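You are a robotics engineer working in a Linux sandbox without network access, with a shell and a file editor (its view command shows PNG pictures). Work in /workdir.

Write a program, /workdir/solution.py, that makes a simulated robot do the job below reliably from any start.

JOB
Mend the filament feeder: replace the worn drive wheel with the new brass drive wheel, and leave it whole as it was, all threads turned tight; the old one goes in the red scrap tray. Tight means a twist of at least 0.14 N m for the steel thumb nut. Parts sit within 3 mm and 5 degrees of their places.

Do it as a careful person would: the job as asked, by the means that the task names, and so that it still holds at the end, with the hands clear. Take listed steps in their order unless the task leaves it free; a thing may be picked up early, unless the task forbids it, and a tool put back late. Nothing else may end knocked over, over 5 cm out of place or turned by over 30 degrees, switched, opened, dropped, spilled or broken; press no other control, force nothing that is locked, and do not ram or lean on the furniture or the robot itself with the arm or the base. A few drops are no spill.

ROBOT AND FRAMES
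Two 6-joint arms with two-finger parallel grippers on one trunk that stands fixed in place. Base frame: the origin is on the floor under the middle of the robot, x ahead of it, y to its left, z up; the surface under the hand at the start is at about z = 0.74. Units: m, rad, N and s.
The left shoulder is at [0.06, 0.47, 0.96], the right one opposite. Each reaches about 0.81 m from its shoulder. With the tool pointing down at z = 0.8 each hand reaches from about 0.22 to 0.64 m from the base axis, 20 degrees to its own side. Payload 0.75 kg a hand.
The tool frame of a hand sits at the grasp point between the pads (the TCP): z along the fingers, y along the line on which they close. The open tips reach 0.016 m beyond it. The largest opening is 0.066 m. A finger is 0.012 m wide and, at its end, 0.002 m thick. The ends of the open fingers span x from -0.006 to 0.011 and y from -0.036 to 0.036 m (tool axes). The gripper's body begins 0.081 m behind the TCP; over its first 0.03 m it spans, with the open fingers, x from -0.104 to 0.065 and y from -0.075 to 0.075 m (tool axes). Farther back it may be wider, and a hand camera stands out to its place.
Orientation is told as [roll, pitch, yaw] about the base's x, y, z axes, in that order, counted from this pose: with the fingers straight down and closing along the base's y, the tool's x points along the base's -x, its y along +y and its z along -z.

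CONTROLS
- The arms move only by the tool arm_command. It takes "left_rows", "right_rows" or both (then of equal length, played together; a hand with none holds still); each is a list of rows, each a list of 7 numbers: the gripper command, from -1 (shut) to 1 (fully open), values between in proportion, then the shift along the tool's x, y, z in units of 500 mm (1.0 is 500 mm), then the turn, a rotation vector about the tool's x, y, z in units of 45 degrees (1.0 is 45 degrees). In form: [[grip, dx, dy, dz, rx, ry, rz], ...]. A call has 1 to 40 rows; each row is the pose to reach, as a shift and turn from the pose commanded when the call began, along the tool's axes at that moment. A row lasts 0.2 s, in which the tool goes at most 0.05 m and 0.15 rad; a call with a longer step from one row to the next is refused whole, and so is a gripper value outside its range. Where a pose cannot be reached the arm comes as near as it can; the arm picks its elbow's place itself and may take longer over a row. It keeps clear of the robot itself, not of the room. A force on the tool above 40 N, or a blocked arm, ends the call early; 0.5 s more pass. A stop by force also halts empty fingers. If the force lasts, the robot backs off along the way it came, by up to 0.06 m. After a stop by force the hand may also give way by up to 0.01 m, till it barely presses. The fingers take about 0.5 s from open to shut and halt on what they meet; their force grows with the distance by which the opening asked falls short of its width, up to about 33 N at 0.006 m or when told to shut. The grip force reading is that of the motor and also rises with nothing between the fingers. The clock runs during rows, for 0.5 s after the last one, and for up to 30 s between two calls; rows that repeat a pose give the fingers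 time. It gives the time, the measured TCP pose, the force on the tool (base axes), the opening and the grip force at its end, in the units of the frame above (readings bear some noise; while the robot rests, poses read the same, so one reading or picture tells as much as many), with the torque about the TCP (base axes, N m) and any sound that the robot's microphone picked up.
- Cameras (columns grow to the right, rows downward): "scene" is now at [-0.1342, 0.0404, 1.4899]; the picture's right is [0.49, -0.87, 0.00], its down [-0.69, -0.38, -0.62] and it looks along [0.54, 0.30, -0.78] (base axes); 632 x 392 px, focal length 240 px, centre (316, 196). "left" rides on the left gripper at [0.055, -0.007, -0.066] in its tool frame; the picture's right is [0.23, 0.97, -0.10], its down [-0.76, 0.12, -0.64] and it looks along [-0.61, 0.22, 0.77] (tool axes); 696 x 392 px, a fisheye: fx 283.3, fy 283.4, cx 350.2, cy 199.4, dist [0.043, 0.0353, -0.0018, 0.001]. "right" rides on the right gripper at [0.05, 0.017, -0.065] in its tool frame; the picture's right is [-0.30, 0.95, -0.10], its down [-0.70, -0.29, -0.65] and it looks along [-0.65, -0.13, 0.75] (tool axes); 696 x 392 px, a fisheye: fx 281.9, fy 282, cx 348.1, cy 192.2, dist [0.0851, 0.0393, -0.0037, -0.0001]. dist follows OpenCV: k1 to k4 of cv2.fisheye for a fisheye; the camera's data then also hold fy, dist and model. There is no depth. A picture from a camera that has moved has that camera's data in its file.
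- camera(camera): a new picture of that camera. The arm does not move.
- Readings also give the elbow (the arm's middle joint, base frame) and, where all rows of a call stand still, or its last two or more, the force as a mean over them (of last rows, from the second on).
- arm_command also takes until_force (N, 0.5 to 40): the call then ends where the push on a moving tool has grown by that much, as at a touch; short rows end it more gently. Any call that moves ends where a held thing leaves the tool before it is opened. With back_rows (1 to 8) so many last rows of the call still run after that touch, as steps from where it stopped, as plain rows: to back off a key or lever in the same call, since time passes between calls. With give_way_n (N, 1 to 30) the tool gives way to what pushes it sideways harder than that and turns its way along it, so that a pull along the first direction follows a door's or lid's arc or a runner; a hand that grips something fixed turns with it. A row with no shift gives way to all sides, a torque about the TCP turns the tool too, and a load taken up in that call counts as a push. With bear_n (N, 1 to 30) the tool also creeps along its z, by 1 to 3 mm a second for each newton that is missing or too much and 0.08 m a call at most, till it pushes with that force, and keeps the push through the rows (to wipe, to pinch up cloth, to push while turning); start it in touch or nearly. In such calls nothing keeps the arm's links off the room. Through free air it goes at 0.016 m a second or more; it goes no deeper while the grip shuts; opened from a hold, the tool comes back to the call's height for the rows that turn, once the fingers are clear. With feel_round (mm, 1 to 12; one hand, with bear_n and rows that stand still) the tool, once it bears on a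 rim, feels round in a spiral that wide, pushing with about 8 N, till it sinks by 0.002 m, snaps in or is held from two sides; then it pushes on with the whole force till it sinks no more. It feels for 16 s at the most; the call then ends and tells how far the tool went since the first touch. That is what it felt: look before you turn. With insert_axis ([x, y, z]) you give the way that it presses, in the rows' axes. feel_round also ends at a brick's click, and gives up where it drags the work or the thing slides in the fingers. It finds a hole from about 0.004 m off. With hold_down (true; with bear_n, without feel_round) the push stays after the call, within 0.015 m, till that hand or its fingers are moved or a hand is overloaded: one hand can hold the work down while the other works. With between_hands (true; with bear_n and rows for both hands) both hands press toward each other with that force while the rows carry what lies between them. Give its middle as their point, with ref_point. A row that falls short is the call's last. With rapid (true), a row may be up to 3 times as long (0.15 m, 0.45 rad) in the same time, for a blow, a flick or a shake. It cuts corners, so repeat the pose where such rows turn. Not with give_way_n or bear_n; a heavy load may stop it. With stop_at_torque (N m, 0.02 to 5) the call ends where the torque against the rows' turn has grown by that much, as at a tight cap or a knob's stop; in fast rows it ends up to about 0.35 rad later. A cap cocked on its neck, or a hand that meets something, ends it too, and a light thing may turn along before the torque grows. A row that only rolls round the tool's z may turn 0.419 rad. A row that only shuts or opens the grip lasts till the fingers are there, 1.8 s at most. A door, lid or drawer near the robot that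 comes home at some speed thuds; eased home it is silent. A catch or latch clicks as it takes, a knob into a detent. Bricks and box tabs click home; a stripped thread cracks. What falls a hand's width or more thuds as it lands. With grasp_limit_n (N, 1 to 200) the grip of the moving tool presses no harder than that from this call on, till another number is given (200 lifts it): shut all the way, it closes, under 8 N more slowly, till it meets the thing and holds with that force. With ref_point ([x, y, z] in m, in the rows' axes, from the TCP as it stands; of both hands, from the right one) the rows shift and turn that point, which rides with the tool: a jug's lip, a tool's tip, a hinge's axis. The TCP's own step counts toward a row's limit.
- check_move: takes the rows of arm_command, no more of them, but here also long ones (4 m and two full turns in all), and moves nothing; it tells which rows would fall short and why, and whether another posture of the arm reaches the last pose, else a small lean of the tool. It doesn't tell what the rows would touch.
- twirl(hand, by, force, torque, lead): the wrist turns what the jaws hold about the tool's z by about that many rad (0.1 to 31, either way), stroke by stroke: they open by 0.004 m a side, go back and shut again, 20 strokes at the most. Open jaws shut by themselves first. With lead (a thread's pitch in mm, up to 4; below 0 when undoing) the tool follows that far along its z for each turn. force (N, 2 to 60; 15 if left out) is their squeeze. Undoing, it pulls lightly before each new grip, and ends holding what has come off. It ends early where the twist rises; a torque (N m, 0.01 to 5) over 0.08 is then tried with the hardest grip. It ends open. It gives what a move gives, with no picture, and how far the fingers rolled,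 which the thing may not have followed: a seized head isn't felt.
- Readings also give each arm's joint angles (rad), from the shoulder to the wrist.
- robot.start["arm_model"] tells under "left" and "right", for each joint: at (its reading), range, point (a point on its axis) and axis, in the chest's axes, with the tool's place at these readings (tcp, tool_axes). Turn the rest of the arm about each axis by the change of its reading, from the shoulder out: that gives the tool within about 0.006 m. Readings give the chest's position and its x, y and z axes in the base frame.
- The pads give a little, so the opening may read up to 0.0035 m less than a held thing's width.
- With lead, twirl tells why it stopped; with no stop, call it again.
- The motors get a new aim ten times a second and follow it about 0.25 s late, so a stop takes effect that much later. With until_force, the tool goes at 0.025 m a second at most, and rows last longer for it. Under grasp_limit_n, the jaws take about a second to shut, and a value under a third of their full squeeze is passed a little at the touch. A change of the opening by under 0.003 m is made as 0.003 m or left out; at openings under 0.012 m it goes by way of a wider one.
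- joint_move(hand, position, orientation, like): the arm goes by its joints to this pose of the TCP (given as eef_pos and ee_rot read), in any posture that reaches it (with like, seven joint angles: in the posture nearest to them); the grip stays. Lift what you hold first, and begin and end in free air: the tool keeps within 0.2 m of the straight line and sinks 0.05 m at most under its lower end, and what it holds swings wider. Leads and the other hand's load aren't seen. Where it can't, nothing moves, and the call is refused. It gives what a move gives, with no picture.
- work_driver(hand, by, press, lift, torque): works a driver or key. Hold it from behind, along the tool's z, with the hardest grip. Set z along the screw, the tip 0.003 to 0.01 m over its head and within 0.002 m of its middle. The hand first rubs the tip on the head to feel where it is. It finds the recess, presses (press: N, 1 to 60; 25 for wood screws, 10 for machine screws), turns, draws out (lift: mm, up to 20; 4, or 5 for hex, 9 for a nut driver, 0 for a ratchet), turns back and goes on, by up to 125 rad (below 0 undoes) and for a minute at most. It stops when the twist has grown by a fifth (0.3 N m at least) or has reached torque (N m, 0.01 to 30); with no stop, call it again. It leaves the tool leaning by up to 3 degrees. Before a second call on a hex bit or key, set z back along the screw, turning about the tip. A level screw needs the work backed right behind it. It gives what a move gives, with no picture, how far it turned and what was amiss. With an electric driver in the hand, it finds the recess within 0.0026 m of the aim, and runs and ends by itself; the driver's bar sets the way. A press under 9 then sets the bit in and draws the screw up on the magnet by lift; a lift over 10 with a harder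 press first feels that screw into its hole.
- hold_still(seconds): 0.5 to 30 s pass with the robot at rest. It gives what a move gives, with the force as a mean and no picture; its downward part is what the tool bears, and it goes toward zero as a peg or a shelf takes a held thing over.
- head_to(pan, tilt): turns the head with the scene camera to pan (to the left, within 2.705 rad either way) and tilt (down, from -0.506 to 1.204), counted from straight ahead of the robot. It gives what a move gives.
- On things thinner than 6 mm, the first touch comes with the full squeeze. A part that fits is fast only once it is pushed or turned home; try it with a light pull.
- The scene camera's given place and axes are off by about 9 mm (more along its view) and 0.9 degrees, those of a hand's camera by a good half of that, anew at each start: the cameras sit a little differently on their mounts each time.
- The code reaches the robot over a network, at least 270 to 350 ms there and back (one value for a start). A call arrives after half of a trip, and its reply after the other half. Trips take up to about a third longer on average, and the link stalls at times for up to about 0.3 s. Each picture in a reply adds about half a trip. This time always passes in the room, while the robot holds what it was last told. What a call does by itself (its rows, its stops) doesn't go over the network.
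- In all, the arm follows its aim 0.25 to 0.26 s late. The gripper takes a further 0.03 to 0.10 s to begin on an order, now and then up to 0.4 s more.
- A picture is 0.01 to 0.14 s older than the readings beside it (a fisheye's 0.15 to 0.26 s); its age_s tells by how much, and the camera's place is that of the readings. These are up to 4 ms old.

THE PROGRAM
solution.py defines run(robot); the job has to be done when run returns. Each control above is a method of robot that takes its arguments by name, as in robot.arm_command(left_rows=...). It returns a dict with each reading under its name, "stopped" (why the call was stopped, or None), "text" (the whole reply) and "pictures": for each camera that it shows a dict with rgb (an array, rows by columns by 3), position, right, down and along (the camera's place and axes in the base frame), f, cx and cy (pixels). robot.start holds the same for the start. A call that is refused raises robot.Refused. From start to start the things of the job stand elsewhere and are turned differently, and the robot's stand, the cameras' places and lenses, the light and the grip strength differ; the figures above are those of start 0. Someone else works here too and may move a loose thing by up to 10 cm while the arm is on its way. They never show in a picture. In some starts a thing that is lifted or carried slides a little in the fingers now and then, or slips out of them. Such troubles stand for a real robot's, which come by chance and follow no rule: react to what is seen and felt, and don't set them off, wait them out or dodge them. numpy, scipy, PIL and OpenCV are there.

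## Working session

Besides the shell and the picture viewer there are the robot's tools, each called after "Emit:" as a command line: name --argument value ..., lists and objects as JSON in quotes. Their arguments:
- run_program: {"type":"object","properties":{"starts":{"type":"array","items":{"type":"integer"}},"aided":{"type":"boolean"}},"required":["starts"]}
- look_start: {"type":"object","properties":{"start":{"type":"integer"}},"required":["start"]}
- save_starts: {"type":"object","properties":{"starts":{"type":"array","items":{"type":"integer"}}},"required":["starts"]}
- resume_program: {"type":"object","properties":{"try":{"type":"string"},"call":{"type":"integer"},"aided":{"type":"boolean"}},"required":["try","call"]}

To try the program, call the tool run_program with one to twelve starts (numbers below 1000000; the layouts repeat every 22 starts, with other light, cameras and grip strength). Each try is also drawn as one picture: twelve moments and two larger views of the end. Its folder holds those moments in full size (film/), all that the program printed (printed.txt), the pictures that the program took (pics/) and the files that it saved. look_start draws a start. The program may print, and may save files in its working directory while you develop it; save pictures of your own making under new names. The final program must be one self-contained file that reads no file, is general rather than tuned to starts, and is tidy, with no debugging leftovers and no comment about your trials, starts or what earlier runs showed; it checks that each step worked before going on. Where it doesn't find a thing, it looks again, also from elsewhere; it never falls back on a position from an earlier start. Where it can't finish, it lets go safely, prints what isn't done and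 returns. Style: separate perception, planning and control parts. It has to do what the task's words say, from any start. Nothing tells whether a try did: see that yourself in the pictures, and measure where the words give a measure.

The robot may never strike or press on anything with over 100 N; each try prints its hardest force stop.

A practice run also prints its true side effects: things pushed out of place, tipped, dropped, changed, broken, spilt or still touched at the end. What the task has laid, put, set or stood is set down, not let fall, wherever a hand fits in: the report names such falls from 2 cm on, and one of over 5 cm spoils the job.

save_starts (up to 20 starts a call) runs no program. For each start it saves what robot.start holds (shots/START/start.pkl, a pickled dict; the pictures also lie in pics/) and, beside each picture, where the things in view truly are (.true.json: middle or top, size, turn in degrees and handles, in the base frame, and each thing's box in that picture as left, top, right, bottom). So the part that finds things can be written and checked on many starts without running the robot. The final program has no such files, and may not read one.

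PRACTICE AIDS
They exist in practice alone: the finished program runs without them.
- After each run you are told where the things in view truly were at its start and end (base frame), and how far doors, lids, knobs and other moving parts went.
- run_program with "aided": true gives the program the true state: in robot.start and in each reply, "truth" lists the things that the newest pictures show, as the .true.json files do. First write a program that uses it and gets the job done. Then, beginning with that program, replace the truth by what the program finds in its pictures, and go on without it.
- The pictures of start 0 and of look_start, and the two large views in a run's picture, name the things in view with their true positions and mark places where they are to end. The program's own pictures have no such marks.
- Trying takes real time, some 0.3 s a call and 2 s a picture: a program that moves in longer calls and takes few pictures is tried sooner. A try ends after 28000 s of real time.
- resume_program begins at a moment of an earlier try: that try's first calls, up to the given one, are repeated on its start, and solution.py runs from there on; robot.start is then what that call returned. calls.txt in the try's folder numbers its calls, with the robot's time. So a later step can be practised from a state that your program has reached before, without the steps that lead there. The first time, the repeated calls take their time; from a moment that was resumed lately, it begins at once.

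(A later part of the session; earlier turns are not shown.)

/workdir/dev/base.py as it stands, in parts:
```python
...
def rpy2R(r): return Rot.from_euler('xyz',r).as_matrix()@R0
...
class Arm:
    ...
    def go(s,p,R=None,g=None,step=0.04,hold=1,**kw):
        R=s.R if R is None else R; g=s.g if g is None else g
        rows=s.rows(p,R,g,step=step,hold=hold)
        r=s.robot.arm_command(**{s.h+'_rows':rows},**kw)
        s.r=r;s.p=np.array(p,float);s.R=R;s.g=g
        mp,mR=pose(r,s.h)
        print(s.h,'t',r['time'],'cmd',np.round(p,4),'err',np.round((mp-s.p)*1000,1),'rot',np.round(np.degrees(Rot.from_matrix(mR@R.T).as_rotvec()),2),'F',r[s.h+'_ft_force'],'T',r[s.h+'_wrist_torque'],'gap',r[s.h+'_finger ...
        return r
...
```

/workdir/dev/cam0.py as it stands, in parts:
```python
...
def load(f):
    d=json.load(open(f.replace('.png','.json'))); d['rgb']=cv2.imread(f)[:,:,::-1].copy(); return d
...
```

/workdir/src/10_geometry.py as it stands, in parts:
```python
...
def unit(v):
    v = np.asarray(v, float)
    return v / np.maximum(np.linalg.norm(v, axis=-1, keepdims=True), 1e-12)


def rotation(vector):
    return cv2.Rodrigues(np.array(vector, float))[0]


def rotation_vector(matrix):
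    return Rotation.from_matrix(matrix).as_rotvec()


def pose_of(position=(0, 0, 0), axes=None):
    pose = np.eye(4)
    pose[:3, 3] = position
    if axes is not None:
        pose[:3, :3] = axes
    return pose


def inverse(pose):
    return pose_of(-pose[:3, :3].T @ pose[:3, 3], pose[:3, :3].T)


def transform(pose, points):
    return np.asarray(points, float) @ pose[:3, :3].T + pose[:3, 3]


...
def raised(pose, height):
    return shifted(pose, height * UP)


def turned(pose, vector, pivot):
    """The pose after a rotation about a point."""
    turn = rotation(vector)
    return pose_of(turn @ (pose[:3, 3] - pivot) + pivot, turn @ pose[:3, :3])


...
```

View /tmp/m.png

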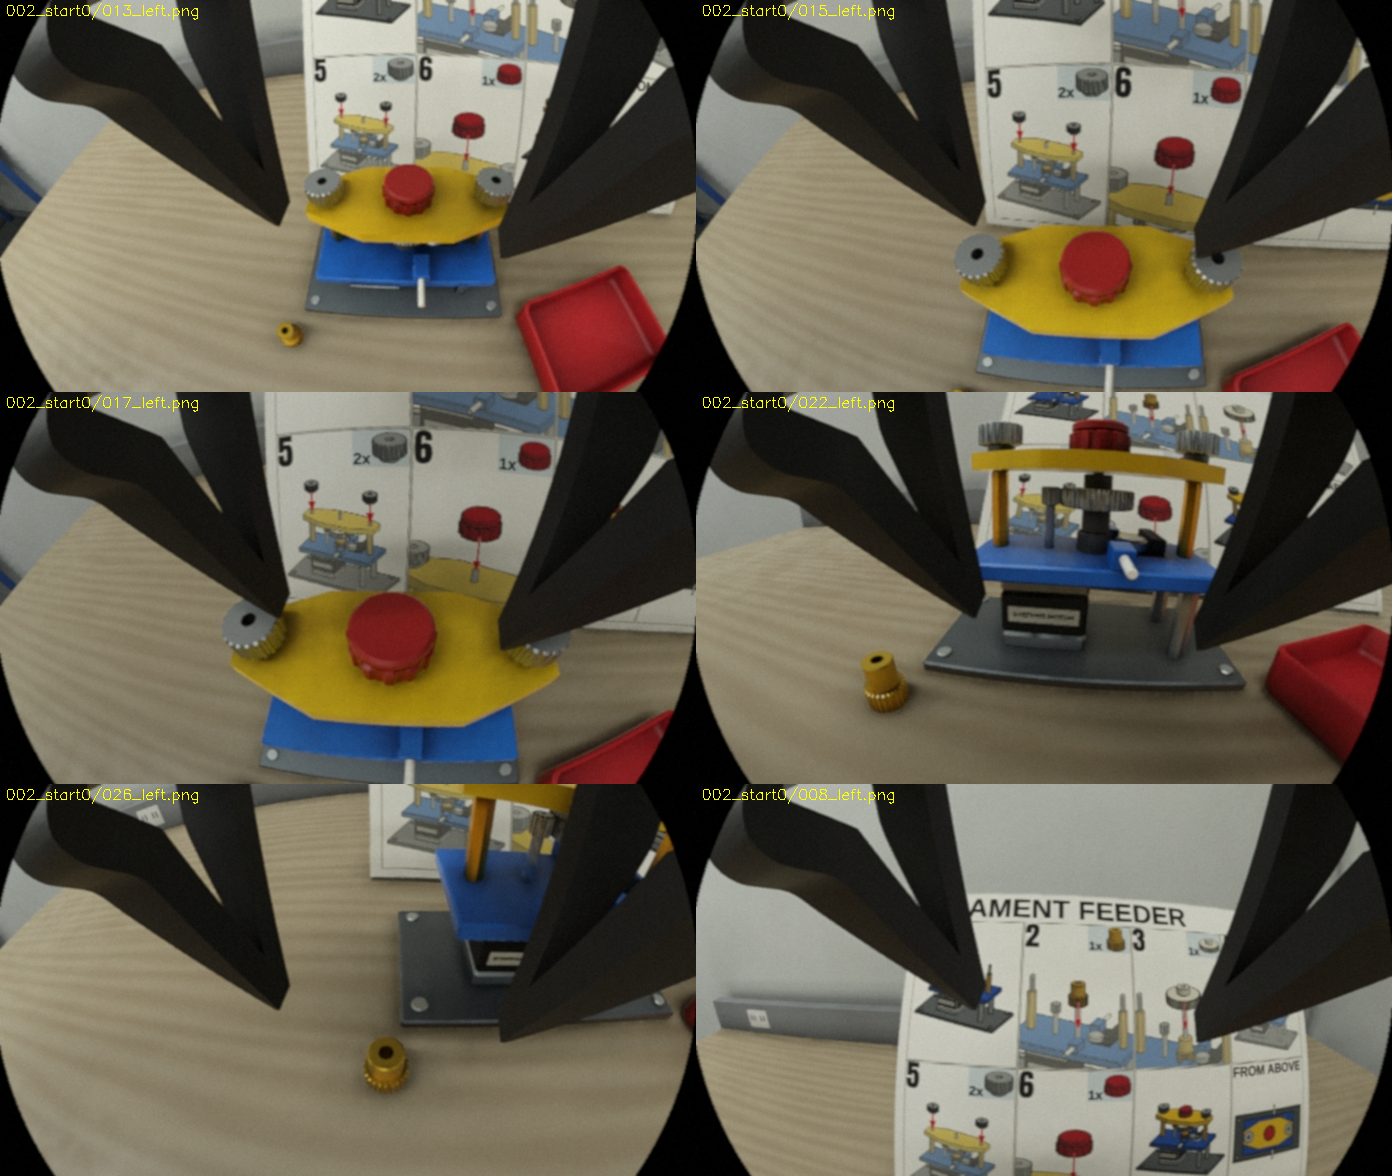

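```bash
cd /workdir && cat > /tmp/t.py <<'E'
import json,glob,numpy as np,pickle
for s in range(20):
    T={}
    for f in glob.glob(f'shots/{s}/pics/*.true.json'):
        for t in json.load(open(f))['things']:
            T.setdefault(t['name'],{})[tuple(t.get('centre',t.get('top')))]=t
    st=pickle.load(open(f'shots/{s}/start.pkl','rb'))
    sh=np.array(st['arm_model']['left']['point'][1])+st['chest position']; sr=np.array(st['arm_model']['right']['point'][1])+st['chest position']
    g=lambda n:[np.array(k) for k in T.get(n,{})]
    d=lambda p,s_:round(1000*np.linalg.norm(p+[0,0,.2]-s_))
    c=list(T['feeder cover'].values())[0]
    print(s,'cov',c['centre'],c['size'][0],c['yaw'],'nuts',[d(p,sh) for p in g('steel thumb nut')],'shaft',d(np.array(c['centre']),sh),'brass',[(p[:2].tolist(),d(p,sh),d(p,sr)) for p in g('brass drive wheel')],'tray',[(p[:2].tolist(),d(p,sh),d(p,sr)) for p in g('red scrap tray')],'leaf',[(p[:2].tolist()) for p in g('leaflet')])
print(st['arm_model']['left'])
E
python3 /tmp/t.py
```

```text
0 cov [0.479, 0.228, 0.837] 0.118 -83.0 nuts [466, 522] shaft 490 brass [([0.405, 0.305], 382, 848)] tray [([0.434, 0.068], 549, 655)] leaf [[0.658, 0.133]]
1 cov [0.502, 0.141, 0.828] 0.113 -88.0 nuts [530, 587] shaft 555 brass [] tray [([0.573, -0.032], 718, 675)] leaf []
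2 cov [0.491, 0.149, 0.836] 0.115 -86.0 nuts [516, 576] shaft 543 brass [([0.32, -0.109], 635, 445)] tray [([0.39, -0.012], 584, 564)] leaf [[0.709, 0.243]]
3 cov [0.509, 0.107, 0.832] 0.112 -95.0 nuts [559, 611] shaft 582 brass [([0.562, -0.002], 689, 686)] tray [([0.37, -0.046], 602, 525)] leaf [[0.721, 0.072]]
4 cov [0.489, 0.171, 0.829] 0.117 -86.0 nuts [501, 560] shaft 527 brass [([0.349, 0.005], 548, 556)] tray [([0.49, -0.04], 667, 608)] leaf [[0.674, 0.253]]
5 cov [0.569, 0.221, 0.839] 0.117 -84.0 nuts [551, 601] shaft 572 brass [([0.609, 0.045], 694, 753)] tray [([0.426, 0.185], 464, 750)] leaf []
6 cov [0.496, 0.095, 0.823] 0.11 -85.0 nuts [549, 613] shaft 579 brass [([0.435, 0.005], 598, 605)] tray [([0.409, -0.256], 806, 410)] leaf []
7 cov [0.486, 0.078, 0.841] 0.112 -83.0 nuts [554, 622] shaft 585 brass [([0.541, -0.205], 829, 549)] tray [([0.381, -0.047], 609, 531)] leaf [[0.65, 0.085]]
8 cov [0.508, 0.199, 0.839] 0.113 -85.0 nuts [506, 559] shaft 530 brass [([0.341, 0.086], 476, 623)] tray [([0.428, 0.047], 561, 635)] leaf [[0.673, 0.185]]
9 cov [0.516, 0.094, 0.825] 0.11 -89.0 nuts [568, 626] shaft 595 brass [([0.43, 0.181], 470, 749)] tray [([0.477, -0.214], 801, 490)] leaf [[0.716, 0.051]]
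10 cov [0.512, 0.121, 0.837] 0.113 -86.0 nuts [549, 609] shaft 576 brass [([0.44, -0.035], 632, 578)] tray [([0.526, -0.086], 726, 604)] leaf []
11 cov [0.523, 0.136, 0.831] 0.117 -90.0 nuts [552, 606] shaft 575 brass [([0.373, -0.005], 569, 561)] tray [([0.442, -0.11], 695, 525)] leaf []
12 cov [0.497, 0.141, 0.831] 0.115 -84.0 nuts [523, 585] shaft 552 brass [([0.363, -0.044], 597, 523)] tray [([0.533, -0.039], 695, 640)] leaf [[0.711, 0.21]]
13 cov [0.531, 0.185, 0.825] 0.11 -88.0 nuts [532, 581] shaft 554 brass [([0.46, -0.108], 703, 540)] tray [([0.591, -0.066], 754, 667)] leaf [[0.708, 0.278]]
14 cov [0.502, 0.095, 0.825] 0.112 -91.0 nuts [557, 614] shaft 583 brass [([0.394, -0.047], 616, 539)] tray [([0.498, -0.124], 738, 558)] leaf [[0.761, 0.028]]
15 cov [0.504, 0.128, 0.843] 0.116 -95.0 nuts [544, 595] shaft 567 brass [([0.352, -0.026], 576, 531)] tray [([0.503, -0.087], 712, 586)] leaf []
16 cov [0.554, 0.179, 0.825] 0.116 -87.0 nuts [553, 604] shaft 577 brass [([0.542, -0.093], 741, 612)] tray [([0.461, -0.021], 634, 602)] leaf []
17 cov [0.525, 0.139, 0.822] 0.109 -91.0 nuts [552, 601] shaft 574 brass [([0.387, 0.054], 529, 618)] tray [([0.466, -0.153], 744, 516)] leaf [[0.724, 0.064]]
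18 cov [0.542, 0.141, 0.837] 0.11 -94.0 nuts [] shaft 589 brass [([0.447, -0.236], 805, 452)] tray [([0.46, -0.046], 653, 583)] leaf []
19 cov [0.488, 0.195, 0.826] 0.111 -87.0 nuts [489, 541] shaft 513 brass [([0.517, -0.158], 777, 554)] tray [([0.435, 0.042], 569, 635)] leaf [[0.714, 0.094]]
{'at': [0.68679, 0.04451, 0.00017, 1.51198, 0.00122, 1.60867, 0.68155], 'range': [[-3.05433, 3.05433], [-1.81514, 1.22173], [0.0, 0.0], [0.03491, 3.10669], [-3.05433, 3.05433], [-1.8326, 2.19911], [-3.05433, 3.05433]], 'point': [[0.06, 0.47, -0.0481], [0.06, 0.47, 0.0], [0.06, 0.47, 0.0], [0.1163, 0.4238, 0.2971], [0.271, 0.297, 0.2999], [0.3483, 0.2337, 0.3014], [0.3463, 0.2351, 0.1967]], 'axis': [[0.0, 0.0, -1.0], [0.634, 0.7733, 0.0], [0.0, 0.0, 0.0], [0.634, 0.7733, 0.0], [-0.7733, 0.6339, -0.0144], [0.634, 0.7733, -0.0012], [0.019, -0.014, 0.9997]], 'slides': [False, False, False, False, False, False, False], 'tcp': [0.3446, 0.2365, 0.1017], 'tool_axes': [[-0.9998, 0.0042, 0.0182], [0.0044, 0.9999, 0.0139], [-0.0182, 0.014, -0.9997]]}
```

```bash
cd /workdir && cat > dev/e4.py <<'E'
def run(robot):
    out=[]
    r=robot.check_move(left_rows=[[1,0.02,0,0,0,0,0]]); print({k:v for k,v in r.items() if k!='pictures'})
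    r=robot.check_move(left_rows=[[1,-2,0,0,0,0,0]]); print(r['text'])
    A=Arm(robot,'left')
    r=robot.joint_move(hand='left',position=[0.40,0.40,0.85],orientation=[0,0,0]); print(r['text'])
    A.p=np.array([0.40,0.40,0.85]);A.R=rpy2R([0,0,0])
    A.go(A.p,g=-1,hold=3)
    r=A.go([0.40,0.40,0.73],until_force=5,hold=0); print(r['text'])
    def rel(d,n=1,**kw):
        r=robot.arm_command(left_rows=[[-1]+[x/500 for x in d]+[0,0,0]]*n,**kw)
        print(d,kw,r['time'],r['left_eef_pos'],r['left_ee_rot'],r['left_ft_force'],r['stopped']); return r
    rel([0,0,0],3)
    for i in range(8): rel([0,0,-2],2)
    for i in range(10): rel([0,0,2],2)
    for i in range(8): rel([0,0,-4],2)
    r=rel([0,0,0],30,bear_n=8); print(r['text'])
    rel([0,0,0],3)
    for i in range(8): rel([0,0,-4],2)
    r=rel([0,0,0],10,bear_n=8,feel_round=3); print(r['text'])
    rel([0,0,0],3)
    for i in range(4): rel([0,0,-8],2)
E
cat dev/base.py dev/e4.py > solution.py
```

```text
(no output)
```

Emit:
run_program --starts '[0]'

```text
start 0: the program ran to its end; ended at 87 s after 48 calls; force stops 0; side effects: none; picture: runs/005_start0/film.png
truly, at the start (base frame, m): brass drive wheel middle [0.405, 0.305, 0.751], turned -143.0 degrees; white gear middle [0.479, 0.228, 0.824], turned -83.0 degrees; feeder cover middle [0.479, 0.228, 0.837], turned -83.0 degrees; steel thumb nut middle [0.474, 0.275, 0.848], turned 58.0 degrees; steel thumb nut middle [0.485, 0.18, 0.849], turned 144.0 degrees; red hand wheel middle [0.479, 0.228, 0.849], turned -83.0 degrees; worn drive wheel middle [0.479, 0.228, 0.805], turned -83.0 degrees; scrap top [0.434, 0.068, 0.744], turned -68.0 degrees; red scrap tray middle [0.434, 0.068, 0.752], turned -68.0 degrees; leaflet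 middle [0.658, 0.133, 0.871], turned -88.0 degrees
truly, at the end (base frame, m): brass drive wheel middle [0.405, 0.305, 0.751], turned -143.0 degrees; white gear middle [0.479, 0.228, 0.824], turned -83.0 degrees; feeder cover middle [0.479, 0.228, 0.837], turned -83.0 degrees; steel thumb nut middle [0.474, 0.275, 0.848], turned 58.0 degrees; steel thumb nut middle [0.485, 0.18, 0.849], turned 144.0 degrees; red hand wheel middle [0.479, 0.228, 0.849], turned -83.0 degrees; worn drive wheel middle [0.479, 0.228, 0.805], turned -83.0 degrees; scrap top [0.434, 0.068, 0.744], turned -68.0 degrees; red scrap tray middle [0.434, 0.068, 0.752], turned -68.0 degrees; leaflet middle [0.658, 0.133, 0.871], turned -88.0 degrees
 z of: [3.142, -2.793]
chest position: [-0.0002, -0.0002, 0.9599]
chest axes: [[1.0, 0.0, 0.0002], [0.0, 1.0, 0.0001], [-0.0002, -0.0001, 1.0]]
head pan, tilt: [0.506, 0.902]
[0, 0, 0] {} 51.3 [0.401, 0.4014, 0.7564] [0.005, -0.003, 0.002] [-2.0, 0.2, 10.0] None
[0, 0, -4] {} 52.5 [0.4009, 0.4014, 0.7564] [0.005, -0.003, 0.0] [-0.2, 0.2, 4.8] None
[0, 0, -4] {} 53.7 [0.3981, 0.4022, 0.7563] [0.009, 0.01, 0.002] [2.9, 0.2, -2.3] None
[0, 0, -4] {} 54.9 [0.3981, 0.402, 0.7598] [0.009, 0.01, 0.002] [2.5, -0.7, -3.8] None
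[0, 0, -4] {} 56.2 [0.3983, 0.4022, 0.7637] [0.009, 0.01, 0.002] [2.6, -0.9, -2.7] None
[0, 0, -4] {} 57.4 [0.3976, 0.4022, 0.7675] [0.011, 0.012, 0.002] [3.1, 0.5, -3.0] None
[0, 0, -4] {} 58.6 [0.3978, 0.402, 0.7715] [0.011, 0.01, 0.002] [3.4, -0.2, -2.3] None
[0, 0, -4] {} 59.9 [0.3976, 0.4023, 0.7752] [0.011, 0.012, 0.002] [3.8, -0.2, -3.5] None
[0, 0, -4] {} 61.1 [0.3968, 0.4026, 0.779] [0.01, 0.014, 0.002] [2.3, -0.6, -3.0] None
[0, 0, 0] {'bear_n': 8, 'feel_round': 3} 80.3 [0.4014, 0.4017, 0.7564] [-0.002, -0.018, -0.007] [3.5, -1.8, 8.9] None
time: 80.3
left_eef_pos: [0.4014, 0.4017, 0.7564]
left_ee_rot: [-0.002, -0.018, -0.007]
left_ft_force: [3.5, -1.8, 8.9]
left_mean force: [-1.49, 0.0, 9.2]
left_wrist_torque: [-0.01, 0.16, 0.04]
left_finger_gap: 0.0
left_gripper_force: 25.9
left_joint angles: [0.199, 0.435, 0.0, 2.126, -0.002, 0.564, 0.194]
left_elbow: [0.2371, 0.4341, 1.2068]
right_eef_pos: [0.3509, -0.0036, 1.0059]
right_ee_rot: [-0.016, 0.009, 0.011]
right_ft_force: [-1.9, -3.5, -0.1]
right_mean force: [-2.62, -4.15, -0.64]
right_wrist_torque: [0.07, -0.01, -0.03]
right_finger_gap: 0.066
right_gripper_force: 0.1
right_joint angles: [1.012, 0.915, 0.0, 0.281, 0.0, 1.963, 1.0]
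right_elbow: [0.205, -0.2379, 1.0962]
left joints allow a turn about the tool's z of: [3.142, -2.793]
the left tool went since the first touch: [0.0, -0.0001, 0.0001]
chest position: [-0.0001, -0.0002, 0.9599]
chest axes: [[1.0, 0.0, 0.0001], [0.0, 1.0, 0.0002], [-0.0001, -0.0002, 1.0]]
head pan, tilt: [0.506, 0.902]
[0, 0, 0] {} 81.8 [0.4014, 0.4017, 0.7564] [-0.002, -0.018, -0.007] [3.4, -3.2, 8.2] None
[0, 0, -8] {} 83.2 [0.395, 0.4032, 0.7563] [0.002, 0.002, -0.005] [4.3, -1.5, -4.0] None
[0, 0, -8] {} 84.4 [0.3935, 0.4039, 0.7631] [0.003, 0.009, -0.004] [4.3, -1.0, -2.7] None
[0, 0, -8] {} 85.6 [0.3929, 0.4041, 0.7708] [0.003, 0.01, -0.004] [3.0, -1.6, -3.3] None
[0, 0, -8] {} 86.9 [0.3928, 0.4042, 0.7794] [0.003, 0.009, -0.004] [3.7, -1.2, -2.6] None
```

```bash
cd /workdir && grep -v -E '^(right_|chest|head|left_(elbow|joint|finger|gripper|wrist))' runs/005_start0/printed.txt | head -60 | cut -c1-700; ls runs/005_start0; tail -5 runs/005_start0/calls.txt | cut -c1-300
```

```text
{'stopped': None, 'text': 'every row is in reach', 'every row is in reach': ''}
left hand would fall short: row 1 (row 1: the arm is stretched; short by 0.793 m and 0.0 rad; no clear posture reaches the last pose from here)
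time: 2.3
left_eef_pos: [0.3989, 0.4019, 0.8485]
left_ee_rot: [0.004, 0.009, 0.0]
left_ft_force: [0.9, 1.1, 1.8]
left t 4.3 cmd [0.4  0.4  0.85] err [-1.   1.9 -2.7] rot [0.23 0.4  0.29] F [1.7, 1.0, 1.9] T [-0.02, 0.04, -0.01] gap 0.0 None []
left t 9.4 cmd [0.4  0.4  0.73] err [-0.9  1.6 26.2] rot [0.29 0.29 0.23] F [-0.9, 0.1, 5.3] T [-0.06, -0.05, 0.0] gap 0.0 stopped in row 3 (left hand): the force on the tool changed by as much as was asked; the commanded pose now lies on the row's line, as far along as the tool got []
time: 9.4
left_eef_pos: [0.3991, 0.4016, 0.7562]
left_ee_rot: [0.005, 0.005, 0.004]
left_ft_force: [-0.9, 0.1, 5.3]
left joints allow a turn about the tool's z of: [3.142, -2.793]
stopped in row 3 (left hand): the force on the tool changed by as much as was asked; the commanded pose now lies on the row's line, as far along as the tool got
[0, 0, 0] {} 10.8 [0.3991, 0.4016, 0.7562] [0.005, 0.005, 0.004] [-1.2, -0.8, 5.1] None
[0, 0, -2] {} 12.0 [0.399, 0.4016, 0.7563] [0.005, 0.005, 0.004] [1.1, -0.9, 1.1] None
[0, 0, -2] {} 13.3 [0.3979, 0.4021, 0.7562] [0.009, 0.012, 0.002] [1.3, 0.2, -3.0] None
[0, 0, -2] {} 14.5 [0.3976, 0.4021, 0.7578] [0.009, 0.014, 0.002] [3.3, -0.4, -3.0] None
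[0, 0, -2] {} 15.7 [0.398, 0.4019, 0.7608] [0.009, 0.012, 0.002] [2.1, -0.5, -3.5] None
[0, 0, -2] {} 17.0 [0.3978, 0.4021, 0.7623] [0.009, 0.012, 0.002] [1.6, -0.5, -3.8] None
[0, 0, -2] {} 18.2 [0.3978, 0.4022, 0.7639] [0.009, 0.012, 0.002] [2.1, 0.4, -3.8] None
[0, 0, -2] {} 19.4 [0.3975, 0.4021, 0.7653] [0.009, 0.013, 0.002] [3.0, -1.5, -3.2] None
[0, 0, -2] {} 20.7 [0.3974, 0.4023, 0.7672] [0.009, 0.015, 0.002] [2.0, 0.0, -3.3] None
[0, 0, 2] {} 21.9 [0.3976, 0.4022, 0.7673] [0.009, 0.013, 0.002] [2.2, 0.6, -1.5] None
[0, 0, 2] {} 23.2 [0.3986, 0.402, 0.7671] [0.007, 0.007, 0.002] [1.1, -0.4, -1.0] None
[0, 0, 2] {} 24.4 [0.3999, 0.4016, 0.7673] [0.005, 0.002, 0.002] [-0.2, 0.1, 0.7] None
[0, 0, 2] {} 25.6 [0.4005, 0.4016, 0.7665] [0.005, -0.002, 0.001] [-1.3, -0.4, 2.3] None
[0, 0, 2] {} 26.8 [0.4009, 0.4014, 0.7647] [0.005, -0.002, 0.001] [-0.7, -0.1, 1.4] None
[0, 0, 2] {} 28.1 [0.4009, 0.4013, 0.7633] [0.005, -0.003, 0.001] [0.5, 0.6, 1.8] None
[0, 0, 2] {} 29.3 [0.4008, 0.4013, 0.7609] [0.005, -0.003, 0.001] [-0.3, -0.4, 2.6] None
[0, 0, 2] {} 30.5 [0.4009, 0.4014, 0.7596] [0.005, -0.003, 0.001] [0.4, 0.8, 1.6] None
[0, 0, 2] {} 31.8 [0.401, 0.4014, 0.7569] [0.005, -0.003, 0.001] [-0.5, -0.4, 2.8] None
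[0, 0, 2] {} 33.0 [0.4007, 0.4015, 0.7564] [0.005, -0.003, 0.001] [-1.0, 0.4, 4.0] None
[0, 0, -4] {} 34.3 [0.4007, 0.4015, 0.7564] [0.005, -0.003, 0.001] [1.5, -0.5, 2.3] None
[0, 0, -4] {} 35.5 [0.3979, 0.4022, 0.7563] [0.009, 0.012, 0.001] [2.7, 0.1, -3.0] None
[0, 0, -4] {} 36.8 [0.3979, 0.4019, 0.7604] [0.009, 0.01, 0.001] [2.7, -0.9, -3.2] None
[0, 0, -4] {} 38.0 [0.398, 0.4021, 0.7646] [0.009, 0.01, 0.001] [3.2, -1.3, -3.8] None
[0, 0, -4] {} 39.2 [0.3976, 0.4023, 0.7683] [0.009, 0.012, 0.001] [2.6, -0.9, -3.2] None
[0, 0, -4] {} 40.5 [0.3971, 0.4024, 0.7714] [0.009, 0.014, 0.002] [2.2, 0.8, -3.1] None
[0, 0, -4] {} 41.7 [0.3971, 0.4024, 0.7748] [0.011, 0.016, 0.003] [1.7, -1.1, -3.1] None
[0, 0, -4] {} 43.0 [0.3964, 0.4029, 0.7789] [0.011, 0.016, 0.003] [2.2, 0.7, -3.2] None
[0, 0, 0] {'bear_n': 8} 49.8 [0.401, 0.4014, 0.7564] [0.005, -0.003, 0.002] [-2.5, 0.5, 10.4] None
time: 49.8
left_eef_pos: [0.401, 0.4014, 0.7564]
left_ee_rot: [0.005, -0.003, 0.002]
left_ft_force: [-2.5, 0.5, 10.4]
left_mean force: [-1.59, 0.26, 7.49]
left joints allow a turn about the tool's z of: [3.142, -2.793]
[0, 0, 0] {} 51.3 [0.401, 0.4014, 0.7564] [0.005, -0.003, 0.002] [-2.0, 0.2, 10.0] None
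[0, 0, -4] {} 52.5 [0.4009, 0.4014, 0.7564] [0.005, -0.003, 0.0] [-0.2, 0.2, 4.8] None
[0, 0, -4] {} 53.7 [0.3981, 0.4022, 0.7563] [0.009, 0.01, 0.002] [2.9, 0.2, -2.3] None
[0, 0, -4] {} 54.9 [0.3981, 0.402, 0.7598] [0.009, 0.01, 0.002] [2.5, -0.7, -3.8] None
[0, 0, -4] {} 56.2 [0.3983, 0.4022, 0.7637] [0.009, 0.01, 0.002] [2.6, -0.9, -2.7] None
[0, 0, -4] {} 57.4 [0.3976, 0.4022, 0.7675] [0.011, 0.012, 0.002] [3.1, 0.5, -3.0] None
[0, 0, -4] {} 58.6 [0.3978, 0.402, 0.7715] [0.011, 0.01, 0.002] [3.4, -0.2, -2.3] None
[0, 0, -4] {} 59.9 [0.3976, 0.4023, 0.7752] [0.011, 0.012, 0.002] [3.8, -0.2, -3.5] None
[0, 0, -4] {} 61.1 [0.3968, 0.4026, 0.779] [0.01, 0.014, 0.002] [2.3, -0.6, -3.0] None
[0, 0, 0] {'bear_n': 8, 'feel_round': 3} 80.3 [0.4014, 0.4017, 0.7564] [-0.002, -0.018, -0.007] [3.5, -1.8, 8.9] None
time: 80.3
left_eef_pos: [0.4014, 0.4017, 0.7564]
calls.txt
film
film.png
pics
printed.txt
solution.py
44 81.8 s arm_command
45 83.2 s arm_command
46 84.4 s arm_command
47 85.6 s arm_command
48 86.9 s arm_command
```

```bash
cd /workdir && cat > src/50_arm.py <<'E'


# ======================================================================================
# Control: one arm, in the coordinates of its own readings.
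# ======================================================================================

TOOL_DOWN = np.diag([-1.0, 1.0, -1.0])
WIDEST = 66.0


def pose_between(a, b, share):
    turn = rotation_vector(b[:3, :3] @ a[:3, :3].T)
    return pose_of(a[:3, 3] + share * (b[:3, 3] - a[:3, 3]), rotation(share * turn) @ a[:3, :3])


def pose_gap(a, b):
    """Shift and rotation vector that lead from pose a to pose b."""
    return np.r_[b[:3, 3] - a[:3, 3], rotation_vector(b[:3, :3] @ a[:3, :3].T)]


def poses_along(a, b, step, turn_step=0.11):
    gap = pose_gap(a, b)
    count = max(1, int(np.ceil(max(np.linalg.norm(gap[:3]) / step, np.linalg.norm(gap[3:]) / turn_step))))
    return [pose_between(a, b, (k + 1) / count) for k in range(count)]


class Chain:
    """The kinematics of one arm."""

    def __init__(self, start, hand):
        model = start["arm_model"][hand]
        chest = pose_of(1000 * np.array(start["chest position"]), np.array(start["chest axes"]).T)
        self.used = [i for i, axis in enumerate(model["axis"]) if np.linalg.norm(axis) > 0.5]
        self.zero = np.array(model["at"])[self.used]
        self.limits = np.array(model["range"])[self.used]
        self.points = transform(chest, 1000 * np.array(model["point"])[self.used])
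        self.axes = unit(np.array(model["axis"])[self.used] @ chest[:3, :3].T)
        self.tool = chest @ pose_of(1000 * np.array(model["tcp"]),
                                    Rotation.from_matrix(np.array(model["tool_axes"]).T).as_matrix())
        self.shoulder = self.points[1]
        self.span = np.linalg.norm(self.points[2] - self.shoulder) + np.linalg.norm(self.points[4] - self.points[2])
        self.hand_length = np.linalg.norm(self.tool[:3, 3] - self.points[4])

    def forward(self, joints):
        """The tool's pose and its Jacobian."""
        frame, axes, points = np.eye(4), [], []
        for axis, point, angle in zip(self.axes, self.points, joints - self.zero):
            axes.append(frame[:3, :3] @ axis)
            points.append(transform(frame, point))
            frame = frame @ turned(np.eye(4), axis * angle, point)
        pose = frame @ self.tool
        return pose, np.vstack([np.cross(axes, pose[:3, 3] - np.array(points)).T, np.array(axes).T])

    def solve(self, pose, joints):
        """The joint angles, in the posture of the given ones, that come nearest to the pose."""
        scale = np.array([1, 1, 1, 200, 200, 200.0])
        for _ in range(40):
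            now, jacobian = self.forward(joints)
            rows, error = jacobian * scale[:, None], pose_gap(now, pose) * scale
            step = np.linalg.solve(rows.T @ rows + 4.0 * np.eye(6), rows.T @ error)
            joints = np.clip(joints + step * min(1, 0.3 / max(np.abs(step).max(), 1e-9)), *self.limits.T)
            if np.abs(step).max() < 1e-5:
                break
        return joints


class Arm:
    """Moves one arm so that its reading, not just its command, gets where it is wanted.

    Friction makes each joint trail its command. The arm learns by how much, for either direction,
    and leads the command by that amount.
    """

    def __init__(self, robot, hand):
        self.robot, self.hand = robot, hand
        self.chain = Chain(robot.start, hand)
        self.lead = np.array([[-4, -14, -6, -2, -6, -5], [4, 4, 10, 2, 2, 5]]) / 1000.0
        self.opening = WIDEST
        self.take(robot.start)
        self.aim = self.pose

    def take(self, reply):
        """Keeps the readings of a reply."""
        def reading(name):
            return np.array(reply[f"{self.hand}_{name}"], float)

        self.reply = reply
        self.pose = pose_of(1000 * reading("eef_pos"), Rotation.from_euler("xyz", reading("ee_rot")).as_matrix() @ TOOL_DOWN)
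        self.joints = self.chain.solve(self.pose, reading("joint angles")[self.chain.used])
        self.gap = 1000 * float(reading("finger_gap"))
        self.force, self.torque = reading("ft_force"), reading("wrist_torque")
        return reply

    def send(self, aims, **options):
        """Plays the aims as rows, in as many calls as they need."""
        grip = float(np.clip(2 * self.opening / WIDEST - 1, -1, 1))
        for first in range(0, len(aims), 40):
            part, rows = aims[first:first + 40], []
            for aim in part:
                local = inverse(self.aim) @ aim
                rows.append([grip, *map(float, local[:3, 3] / 500), *map(float, rotation_vector(local[:3, :3]) * 4 / np.pi)])
            reply = self.take(self.robot.arm_command(**{self.hand + "_rows": rows}, **options))
            self.aim = part[-1]
            if reply["stopped"]:
                self.aim = min(part, key=lambda aim: np.linalg.norm(aim[:3, 3] - self.pose[:3, 3]))
                break
        return reply

    def jump(self, pose):
        """Goes by the joints to a pose in free air; this also fixes where the command stands."""
        joints = np.zeros(7)
        joints[self.chain.used] = self.chain.solve(pose, self.joints)
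        angles = Rotation.from_matrix(pose[:3, :3] @ TOOL_DOWN).as_euler("xyz")
        self.take(self.robot.joint_move(hand=self.hand, position=(pose[:3, 3] / 1000).tolist(),
                                        orientation=angles.tolist(), like=joints.tolist()))
        self.aim = pose

    def follow(self, poses, **options):
        """Leads the reading through the poses."""
        command = self.chain.solve(self.aim, self.joints)
        lag, last = command - self.joints, self.joints
        way, aims = np.zeros(6), [self.aim]
        for pose in poses:
            joints = self.chain.solve(pose, last)
            moving = np.abs(joints - last) > 4e-4
            way = np.where(moving, np.sign(joints - last), way)
            lag = np.where(moving, np.where(way > 0, self.lead[1], self.lead[0]), lag)
            aims += poses_along(aims[-1], self.chain.forward(joints + lag)[0], 48.0, 0.145)
            last = joints
        self.way, self.wanted = way, last
        return self.send(aims[1:] + aims[-1:], **options)

    def learn(self, before):
        """Updates the leads from where the joints came to rest after a move in free air."""
        lag = self.chain.solve(self.aim, self.joints) - self.joints
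        for side, sign in enumerate((-1, 1)):
            rows = self.way == sign
            moved = sign * (self.joints - before) > 1e-3
            learnt = np.where(moved, 0.7 * lag + 0.3 * self.lead[side], lag + sign * 3e-4)
            self.lead[side, rows] = np.clip(learnt, -0.05, 0.05)[rows]

    def move(self, pose, step=25.0):
        """A straight move in free air."""
        before = self.joints
        poses = poses_along(self.pose, pose, step)
        if len(poses) > 1:
            poses[-1:] = poses_along(poses[-2], pose, step / 3, 0.04)
        reply = self.follow(poses)
        if not reply["stopped"]:
            self.learn(before)
        return reply

    def miss(self, pose):
        gap = pose_gap(self.pose, pose)
        return max(np.linalg.norm(gap[:3]), 100 * np.linalg.norm(gap[3:]))

    def settle(self, pose, tolerance=0.7, tries=4, step=25.0):
        """A straight move in free air, corrected until the reading is within tolerance."""
        for _ in range(tries):
            if self.miss(pose) < tolerance:
                break
            self.move(pose, step)

    def relax(self):
        """Sets the command in the middle of the friction, where the joints yield most evenly."""
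        self.send([self.chain.forward(self.joints + self.lead.mean(0))[0]])

    def grip(self, opening, **options):
        self.opening = opening
        return self.send([self.aim] * 2, **options)
E
cat > dev/lib.py <<'E'

import pickle
_LOG=open('log.txt','w')
np.set_printoptions(suppress=True,linewidth=200,precision=2)
def log(*a):
    print(*a,file=_LOG); _LOG.flush()
def tool(p,yaw=0,lean=(0,0,0)): return pose_of(p,rotation(lean)@rotation([0,0,yaw])@TOOL_DOWN)
def find(r,name): return [t for t in r['truth'] if t['name']==name]
def readings(r): return {k:v for k,v in r.items() if k not in('pictures','text','arm_model')}
E
cat > dev/e5.py <<'E'
def run(robot):
    A=Arm(robot,'left'); out=[]
    c=find(robot.start,'feeder cover')[0]; C=1000*np.array(c['centre'])
    def snap(tag):
        r=robot.camera(camera='left'); out.append((tag,readings(A.reply),r['pictures']['left'],r.get('truth')))
    def go(p):
        for k in range(4):
            A.move(p); g=pose_gap(p,A.pose)
            log(k,'t',A.reply['time'],g[:3],g[3:]*1000,'lag',(A.chain.solve(A.aim,A.joints)-A.joints)*1000,'tau',A.chain.forward(A.joints)[1].T@np.r_[A.force/1000,A.torque],A.reply['stopped'])
            if A.miss(p)<0.6: break
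    A.jump(tool([380,380,1000]))
    def lean(p,a):
        d=unit(np.r_[(np.array(p)-A.chain.shoulder)[:2],0]); return np.cross(d,UP)*a
    go(tool([380,380,900]))
    for g in (66,45,20): A.grip(g); snap('fingers')
    A.grip(66)
    go(tool([380,300,950]))
    p=C+[0,0,55]; l=lean(p,0.05)
    for y in (0,-0.8,-1.6,-2.4,-3.0,-1.6,0,0.8,1.6):
        go(tool(p,y,l)); snap('roll')
    for d,y,a in [((0,0,100),0,.1),((-60,0,70),0,.2),((0,48,45),0,0),((0,-48,45),0,.2),((0,-48,45),-0.8,.2),((0,48,45),0.8,0),((-100,0,40),0,.3),((-90,80,20),-0.7,0),((-100,-60,30),0.5,.2),((0,120,40),-1.57,0),((-110,0,-20),0,.5),((-110,0,60),0,.0)]:
        p=C+d; go(raised(tool(p,y,lean(p,a)),30)); go(tool(p,y,lean(p,a))); snap('free')
    log(A.lead*1000)
    pickle.dump(out,open('views.pkl','wb'))
E
cat > mk.sh <<'E'
#!/bin/bash
# usage: mk.sh dev/eN.py
cd /workdir; cat src/[1-5]*.py dev/lib.py "$@" > solution.py
E
chmod +x mk.sh; ./mk.sh dev/e5.py
```

```text
(no output)
```

Emit:
run_program --starts '[0,8,4]' --aided true

```text
start 0: the program ran to its end; ended at 225 s after 154 calls; force stops 0; side effects: none; picture: runs/006_start0/film.png
truly, at the start (base frame, m): brass drive wheel middle [0.405, 0.305, 0.751], turned -143.0 degrees; white gear middle [0.479, 0.228, 0.824], turned -83.0 degrees; feeder cover middle [0.479, 0.228, 0.837], turned -83.0 degrees; steel thumb nut middle [0.474, 0.275, 0.848], turned 58.0 degrees; steel thumb nut middle [0.485, 0.18, 0.849], turned 144.0 degrees; red hand wheel middle [0.479, 0.228, 0.849], turned -83.0 degrees; worn drive wheel middle [0.479, 0.228, 0.805], turned -83.0 degrees; scrap top [0.434, 0.068, 0.744], turned -68.0 degrees; red scrap tray middle [0.434, 0.068, 0.752], turned -68.0 degrees; leaflet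 middle [0.658, 0.133, 0.871], turned -88.0 degrees
truly, at the end (base frame, m): brass drive wheel middle [0.405, 0.305, 0.751], turned -143.0 degrees; white gear middle [0.479, 0.228, 0.824], turned -83.0 degrees; feeder cover middle [0.479, 0.228, 0.837], turned -83.0 degrees; steel thumb nut middle [0.474, 0.275, 0.848], turned 58.0 degrees; steel thumb nut middle [0.485, 0.18, 0.849], turned 144.0 degrees; red hand wheel middle [0.479, 0.228, 0.849], turned -83.0 degrees; worn drive wheel middle [0.479, 0.228, 0.805], turned -83.0 degrees; scrap top [0.434, 0.068, 0.744], turned -68.0 degrees; red scrap tray middle [0.434, 0.068, 0.752], turned -68.0 degrees; leaflet middle [0.658, 0.133, 0.871], turned -88.0 degrees

start 8: the program ran to its end; ended at 233 s after 153 calls; force stops 0; side effects: none; picture: runs/006_start8/film.png
truly, at the start (base frame, m): brass drive wheel middle [0.341, 0.086, 0.756], turned 87.0 degrees; feeder cover middle [0.508, 0.199, 0.839], turned -85.0 degrees; steel thumb nut middle [0.504, 0.245, 0.849], turned -85.0 degrees; steel thumb nut middle [0.511, 0.153, 0.85], turned 79.0 degrees; red hand wheel middle [0.508, 0.199, 0.85], turned -85.0 degrees; scrap top [0.428, 0.047, 0.749], turned 63.0 degrees; red scrap tray middle [0.428, 0.047, 0.757], turned 63.0 degrees; leaflet middle [0.673, 0.185, 0.871], turned -77.0 degrees
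truly, at the end (base frame, m): brass drive wheel middle [0.341, 0.086, 0.756], turned 87.0 degrees; white gear middle [0.508, 0.199, 0.826], turned -85.0 degrees; feeder cover middle [0.508, 0.199, 0.839], turned -85.0 degrees; steel thumb nut middle [0.504, 0.245, 0.849], turned -85.0 degrees; steel thumb nut middle [0.511, 0.153, 0.85], turned 79.0 degrees; red hand wheel middle [0.508, 0.199, 0.85], turned -85.0 degrees; worn drive wheel middle [0.508, 0.199, 0.808], turned -85.0 degrees; scrap top [0.428, 0.047, 0.749], turned 63.0 degrees; red scrap tray middle [0.428, 0.047, 0.757], turned 63.0 degrees; leaflet middle [0.673, 0.185, 0.871], turned -77.0 degrees

start 4: the program ran to its end; ended at 230 s after 150 calls; force stops 0; side effects: none; picture: runs/006_start4/film.png
truly, at the start (base frame, m): brass drive wheel middle [0.349, 0.005, 0.744], turned -87.0 degrees; feeder cover middle [0.489, 0.171, 0.829], turned -86.0 degrees; steel thumb nut middle [0.486, 0.218, 0.84], turned -86.0 degrees; steel thumb nut middle [0.492, 0.123, 0.84], turned 60.0 degrees; red hand wheel middle [0.489, 0.171, 0.841], turned -86.0 degrees; scrap top [0.49, -0.04, 0.737], turned -101.0 degrees; red scrap tray middle [0.49, -0.04, 0.746], turned -101.0 degrees; leaflet middle [0.674, 0.253, 0.862], turned -82.0 degrees
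truly, at the end (base frame, m): brass drive wheel middle [0.349, 0.005, 0.744], turned -87.0 degrees; white gear middle [0.489, 0.171, 0.816], turned -86.0 degrees; feeder cover middle [0.489, 0.171, 0.829], turned -86.0 degrees; steel thumb nut middle [0.486, 0.218, 0.84], turned -86.0 degrees; steel thumb nut middle [0.492, 0.123, 0.84], turned 60.0 degrees; red hand wheel middle [0.489, 0.171, 0.841], turned -86.0 degrees; worn drive wheel middle [0.489, 0.171, 0.797], turned -86.0 degrees; scrap top [0.49, -0.04, 0.737], turned -101.0 degrees; red scrap tray middle [0.49, -0.04, 0.746], turned -101.0 degrees; leaflet middle [0.674, 0.253, 0.862], turned -82.0 degrees
```

```bash
cd /workdir; sed -n 1,48p runs/006_start0/log.txt | cut -c1-200; for s in 0 4 8; do tail -2 runs/006_start$s/log.txt; done
```

```text
0 t 3.5 [-3.2  0.8 -5.5] [ 7.02 15.99 -2.06] lag [ 2.24 -6.47  1.95  4.83 -4.78  3.8 ] tau [-0.36 -0.77 -0.84 -0.24 -0.09 -0.06] None
1 t 4.7 [-4.3  0.1 -3.9] [ 3.03 19.   -3.03] lag [ -5.89 -20.08 -13.52   2.54  -3.51  -2.5 ] tau [ 0.09  0.67  0.37  0.07 -0.06 -0.  ] None
2 t 6.0 [ 0.4  1.  -1.4] [ 2. -1.  0.] lag [ -4.29 -20.85 -15.92   0.58  -0.02   4.71] tau [ 0.08  0.75  0.79 -0.02  0.09 -0.08] None
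3 t 7.2 [ 0.4  1.  -0.9] [ 0.01 -2.    7.  ] lag [  5.66 -20.9  -17.73   3.96   3.34   0.1 ] tau [-0.17  0.81  0.57 -0.15 -0.1  -0.05] None
0 t 17.0 [-0.6 -0.4 -0.8] [-2.  2. -3.] lag [  5.7   -3.71 -20.39   1.07   5.54   5.19] tau [-0.09  0.69  2.   -0.13  0.94 -0.06] None
1 t 18.2 [-0.7 -0.6 -0.7] [-2.  2. -3.] lag [  4.82  -4.   -21.8   -3.08   6.55   7.19] tau [ 0.    0.17  1.35 -0.07  0.77 -0.06] None
2 t 19.5 [-0.1 -0.1 -0.5] [ 2. -0. -2.] lag [ -6.21  -5.03 -22.56  -1.49   7.39   7.48] tau [ 0.15  0.86  1.91  0.06  0.79 -0.03] None
0 t 22.1 [-0.7 -0.2 -1.1] [ 2.   10.3   1.54] lag [  6.08  -9.59 -15.91   0.12  -3.22   7.51] tau [ 0.13  0.67  2.07 -0.08  1.22 -0.07] None
1 t 23.4 [-2.4  0.9 -5.7] [ 2.   12.3   1.53] lag [  7.03 -26.93  -5.02  -6.84   2.44   8.66] tau [-0.21 -0.21 -1.87 -0.1  -1.24 -0.05] None
2 t 24.6 [ 0.3  0.4 -1.9] [ 4.01  1.3  -0.37] lag [  5.86 -31.72 -16.95  -4.08  -2.48   6.66] tau [-0.36  1.16  0.79 -0.17  0.04 -0.06] None
3 t 25.8 [ 0.9 -0.8 -0.5] [-0.98 -3.7   1.41] lag [  4.89 -32.45  -0.61   2.44   1.57  -6.07] tau [-0.19  0.55 -1.35 -0.09 -1.27  0.05] None
0 t 29.4 [-3.3  0.  -0.5] [ 1.14  7.59 -0.88] lag [  2.6  -28.37  -9.04  -0.55  -0.92  -6.72] tau [ 0.05  0.42 -0.37  0.07 -0.53  0.05] None
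1 t 30.6 [-0.4  0.9 -0.5] [ 3.8  -2.36 -7.47] lag [ -7.02  -5.73 -22.48  -0.5    4.6   -1.36] tau [-0.04  0.43  1.7   0.08  1.13  0.02] None
2 t 31.8 [ 1.5 -0.2  0.3] [-1.12 -1.57 -0.65] lag [ -5.56  -9.3  -14.94   1.76  -1.19   8.99] tau [ 0.1   0.4   2.02 -0.08  1.3  -0.1 ] None
3 t 33.1 [-0.6  0.  -0.9] [-1.04  5.49  9.11] lag [  6.62 -33.92   0.15  -1.77   1.     1.21] tau [-0.3  -0.56 -2.22 -0.12 -1.44  0.05] None
0 t 36.6 [-2.  -0.8 -0.2] [ 0.84  4.   -4.57] lag [  3.67 -32.33  -3.11  -3.32  -1.51  -4.48] tau [ 0.2   0.53 -0.89  0.08 -0.84  0.05] None
1 t 37.9 [-0.1  0.7 -0.1] [-1.31 -0.94 -1.45] lag [ -4.46  -6.2  -20.87  -3.77   1.59   6.61] tau [0.12 0.85 2.22 0.08 1.32 0.  ] None
2 t 39.2 [ 2.3 -2.  -0.3] [-0.57 -9.96  1.76] lag [  3.77 -10.32 -15.12   1.14   6.41   0.14] tau [-0.08 -0.17  0.13  0.01  0.22  0.02] None
3 t 40.5 [-1.   0.1  0.5] [ 1.84  3.97 -0.57] lag [ -5.6  -33.41   0.58   1.43   0.98  -5.09] tau [-0.5  -0.17 -1.93 -0.21 -1.41  0.04] None
0 t 44.0 [-1.1  0.9  0.1] [1.27 2.58 3.68] lag [ -5.12 -30.58  -3.73   1.39  -0.83  -8.28] tau [ 0.07  0.2  -1.92  0.07 -1.52  0.08] None
1 t 45.2 [-0.8 -0.5  0. ] [-1.06 -2.27 -0.39] lag [  2.87  -6.   -22.08   1.72   4.23  -8.9 ] tau [-0.24 -0.03  1.52 -0.07  1.2   0.  ] None
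2 t 46.4 [ 0.3 -0.4 -0.5] [-0.19  1.23 -3.35] lag [ -5.41  -8.4  -19.56   0.69   1.62  -4.73] tau [0.11 0.48 1.98 0.05 1.24 0.04] None
3 t 47.7 [-0.9  0.7 -0.3] [ 2.15  6.08 -4.28] lag [ -4.5  -34.38   0.78  -1.96  -3.14   7.92] tau [ 0.42 -0.02 -1.81  0.18 -1.34 -0.03] None
0 t 50.8 [0.  0.6 0.3] [-1.58 -3.93 -0.69] lag [ -3.64 -30.41  -5.    -1.7    2.57  -4.48] tau [-0.14 -0.53 -2.1   0.06 -1.29  0.07] None
1 t 52.0 [ 0.3 -0.4  0.6] [-0.03 -0.68  8.39] lag [  2.7   -7.97 -17.64   2.41   0.16  -1.21] tau [-0.19  0.89  2.15 -0.08  1.19 -0.08] None
2 t 53.3 [-1.3  0.3 -1.6] [-2.01  6.11 -0.65] lag [-4.2  -8.53 -3.95 -2.61  1.64 -1.13] tau [-0.2  -1.17 -1.13 -0.08 -0.3   0.06] None
3 t 54.5 [0.9 0.4 1.3] [ 2.51 -4.36 -2.53] lag [  2.82 -32.87 -16.13   2.73  -0.43   2.44] tau [-0.61  1.98  1.22 -0.21  0.02 -0.06] None
0 t 59.1 [ 2.1 -1.   2.9] [-6.6  -9.77 -5.21] lag [  3.68 -29.45 -12.04  -2.3    3.82   8.72] tau [-0.12  0.29 -0.89 -0.17 -0.74 -0.09] None
1 t 60.3 [0.9 0.3 1.2] [-0.37 -2.97  3.59] lag [ 3.78 -6.7  -0.34  2.77 -0.72  3.6 ] tau [-0.03 -0.74 -0.94 -0.03 -0.45 -0.06] None
2 t 61.5 [-1.4  1.1 -1.5] [4.97 8.88 3.33] lag [ 4.61 -9.64 -1.67 -1.93 -5.56 -5.05] tau [ 0.17 -1.08 -0.26  0.09  0.21  0.05] None
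3 t 62.8 [ 0.6 -0.6  0.2] [-0.44 -4.97 -3.36] lag [  3.63 -32.8  -17.05   0.25  -1.57  -4.04] tau [-0.16  1.37  0.87  0.01  0.03  0.06] None
0 t 67.7 [ 1.2 -1.1  4.1] [-4.99 -8.7  -3.78] lag [  2.96 -26.69 -13.16  -2.08  -0.51   7.72] tau [-0.23  1.14  0.87 -0.17  0.11 -0.05] None
1 t 69.0 [ 0.  -0.2  0.2] [ 0.02 -0.7   0.46] lag [-5.09 -8.56 -1.29 -1.63 -0.4   5.62] tau [-0.21 -0.39 -0.64 -0.11 -0.35 -0.03] None
0 t 72.5 [-0.5  0.6 -2.3] [1.54 3.36 2.74] lag [ -4.43 -11.33  -4.68  -1.9    2.09   3.98] tau [-0.21 -0.96 -1.22 -0.12 -0.44 -0.06] None
1 t 73.7 [1.  0.2 0.6] [0.87 1.22 0.72] lag [  5.36 -35.64 -10.61  -1.78  -6.05  -3.86] tau [-0.01  1.2   0.8  -0.01  0.03  0.02] None
2 t 75.0 [ 0.5 -0.9  1.9] [-1.13 -6.59  2.63] lag [  3.5  -32.54  -0.54   1.03  -0.79  -1.2 ] tau [-0.37  0.22 -1.52 -0.21 -1.19 -0.12] None
3 t 76.2 [ 0.3 -0.2  0.6] [-2.52 -8.02  2.6 ] lag [-6.27 -3.91 -6.94  0.17  5.24 -8.29] tau [ 0.   -1.32 -1.3   0.12 -0.32  0.09] None
0 t 79.7 [-0.8  1.6 -3.3] [ 4.94 11.69 -5.71] lag [ -3.43 -10.82 -11.81  -1.62  -0.69   9.83] tau [ 0.2  -0.24  0.34  0.01  0.41 -0.07] None
1 t 81.0 [ 0.1 -0.1  0.7] [-2.71 -1.52  4.6 ] lag [  4.64 -31.46  -6.24   0.84   0.31   3.46] tau [ 0.06  0.08 -1.44  0.03 -1.1  -0.03] None
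2 t 82.2 [ 0.5 -0.8  0.8] [-5.69 -2.58 -6.37] lag [  5.23  -7.19 -11.9   -3.84   4.6    1.66] tau [-0.25 -0.6  -0.03 -0.11  0.26  0.02] None
3 t 83.5 [ 0.2 -0.4  0.4] [-3.72 -1.53 -5.4 ] lag [  6.17  -5.6  -12.76  -7.16   7.65  11.64] tau [-0.28 -0.45  0.49 -0.11  0.51 -0.07] None
0 t 88.4 [-1.6  2.9 -0.7] [ 6.03 12.6   7.32] lag [ -2.14 -32.13 -13.37  -1.74  -4.51  -4.3 ] tau [ 0.32  1.23  0.8   0.24 -0.01  0.09] None
1 t 89.7 [0.2 1.  0.4] [ 5.11 -2.43 -1.72] lag [  6.21 -31.06 -13.26  -0.59  -1.41  -2.76] tau [ 0.09  0.67 -0.42  0.11 -0.57  0.05] None
2 t 90.9 [0.2 0.6 0.2] [ 5.11 -2.43 -1.72] lag [  5.2   -5.05 -12.96   4.3   -2.06   9.28] tau [-0.27 -0.23  0.87 -0.21  0.82 -0.08] None
3 t 92.1 [ 0.1 -1.7 -0.3] [-5.86  1.54  4.33] lag [ -4.05  -7.42 -10.38  -0.91  -0.96   5.1 ] tau [ 0.18 -0.05  0.48  0.12  0.41 -0.  ] None
0 t 93.7 [ 0.4 -0.6 -0.5] [-5.86  1.54  3.33] lag [-2.38 -6.33 -5.22 -8.33  1.11 -3.04] tau [ 0.53 -1.1  -0.75  0.3  -0.03  0.07] None
1 t 95.0 [0.2 1.3 0.1] [ 3.11 -0.43 -2.9 ] lag [  7.8  -31.2   -6.47  -6.    -1.82   0.74] tau [ 0.06  0.01 -1.52  0.06 -1.09  0.05] None
2 t 96.2 [-1.2 -0.5 -0.9] [ 5.11  2.56 -5.73] lag [  4.77  -7.11 -13.94   3.82  -2.38  11.21] tau [-0.18  0.29  1.42 -0.14  0.98 -0.07] None
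[[ -3.77 -24.38 -14.72  -7.57   2.87  -5.59]
 [  6.28  -5.45  -5.79   2.55  -1.88  12.02]]
[[ -7.29 -32.36 -11.75  -2.48  -4.83  -4.47]
 [  5.49  -9.92   5.02   3.02  -5.82   4.48]]
[[ -8.28 -29.36 -16.6    0.66   0.98  -5.45]
 [  4.09  -6.81  -3.48   4.09   3.    -3.02]]
```

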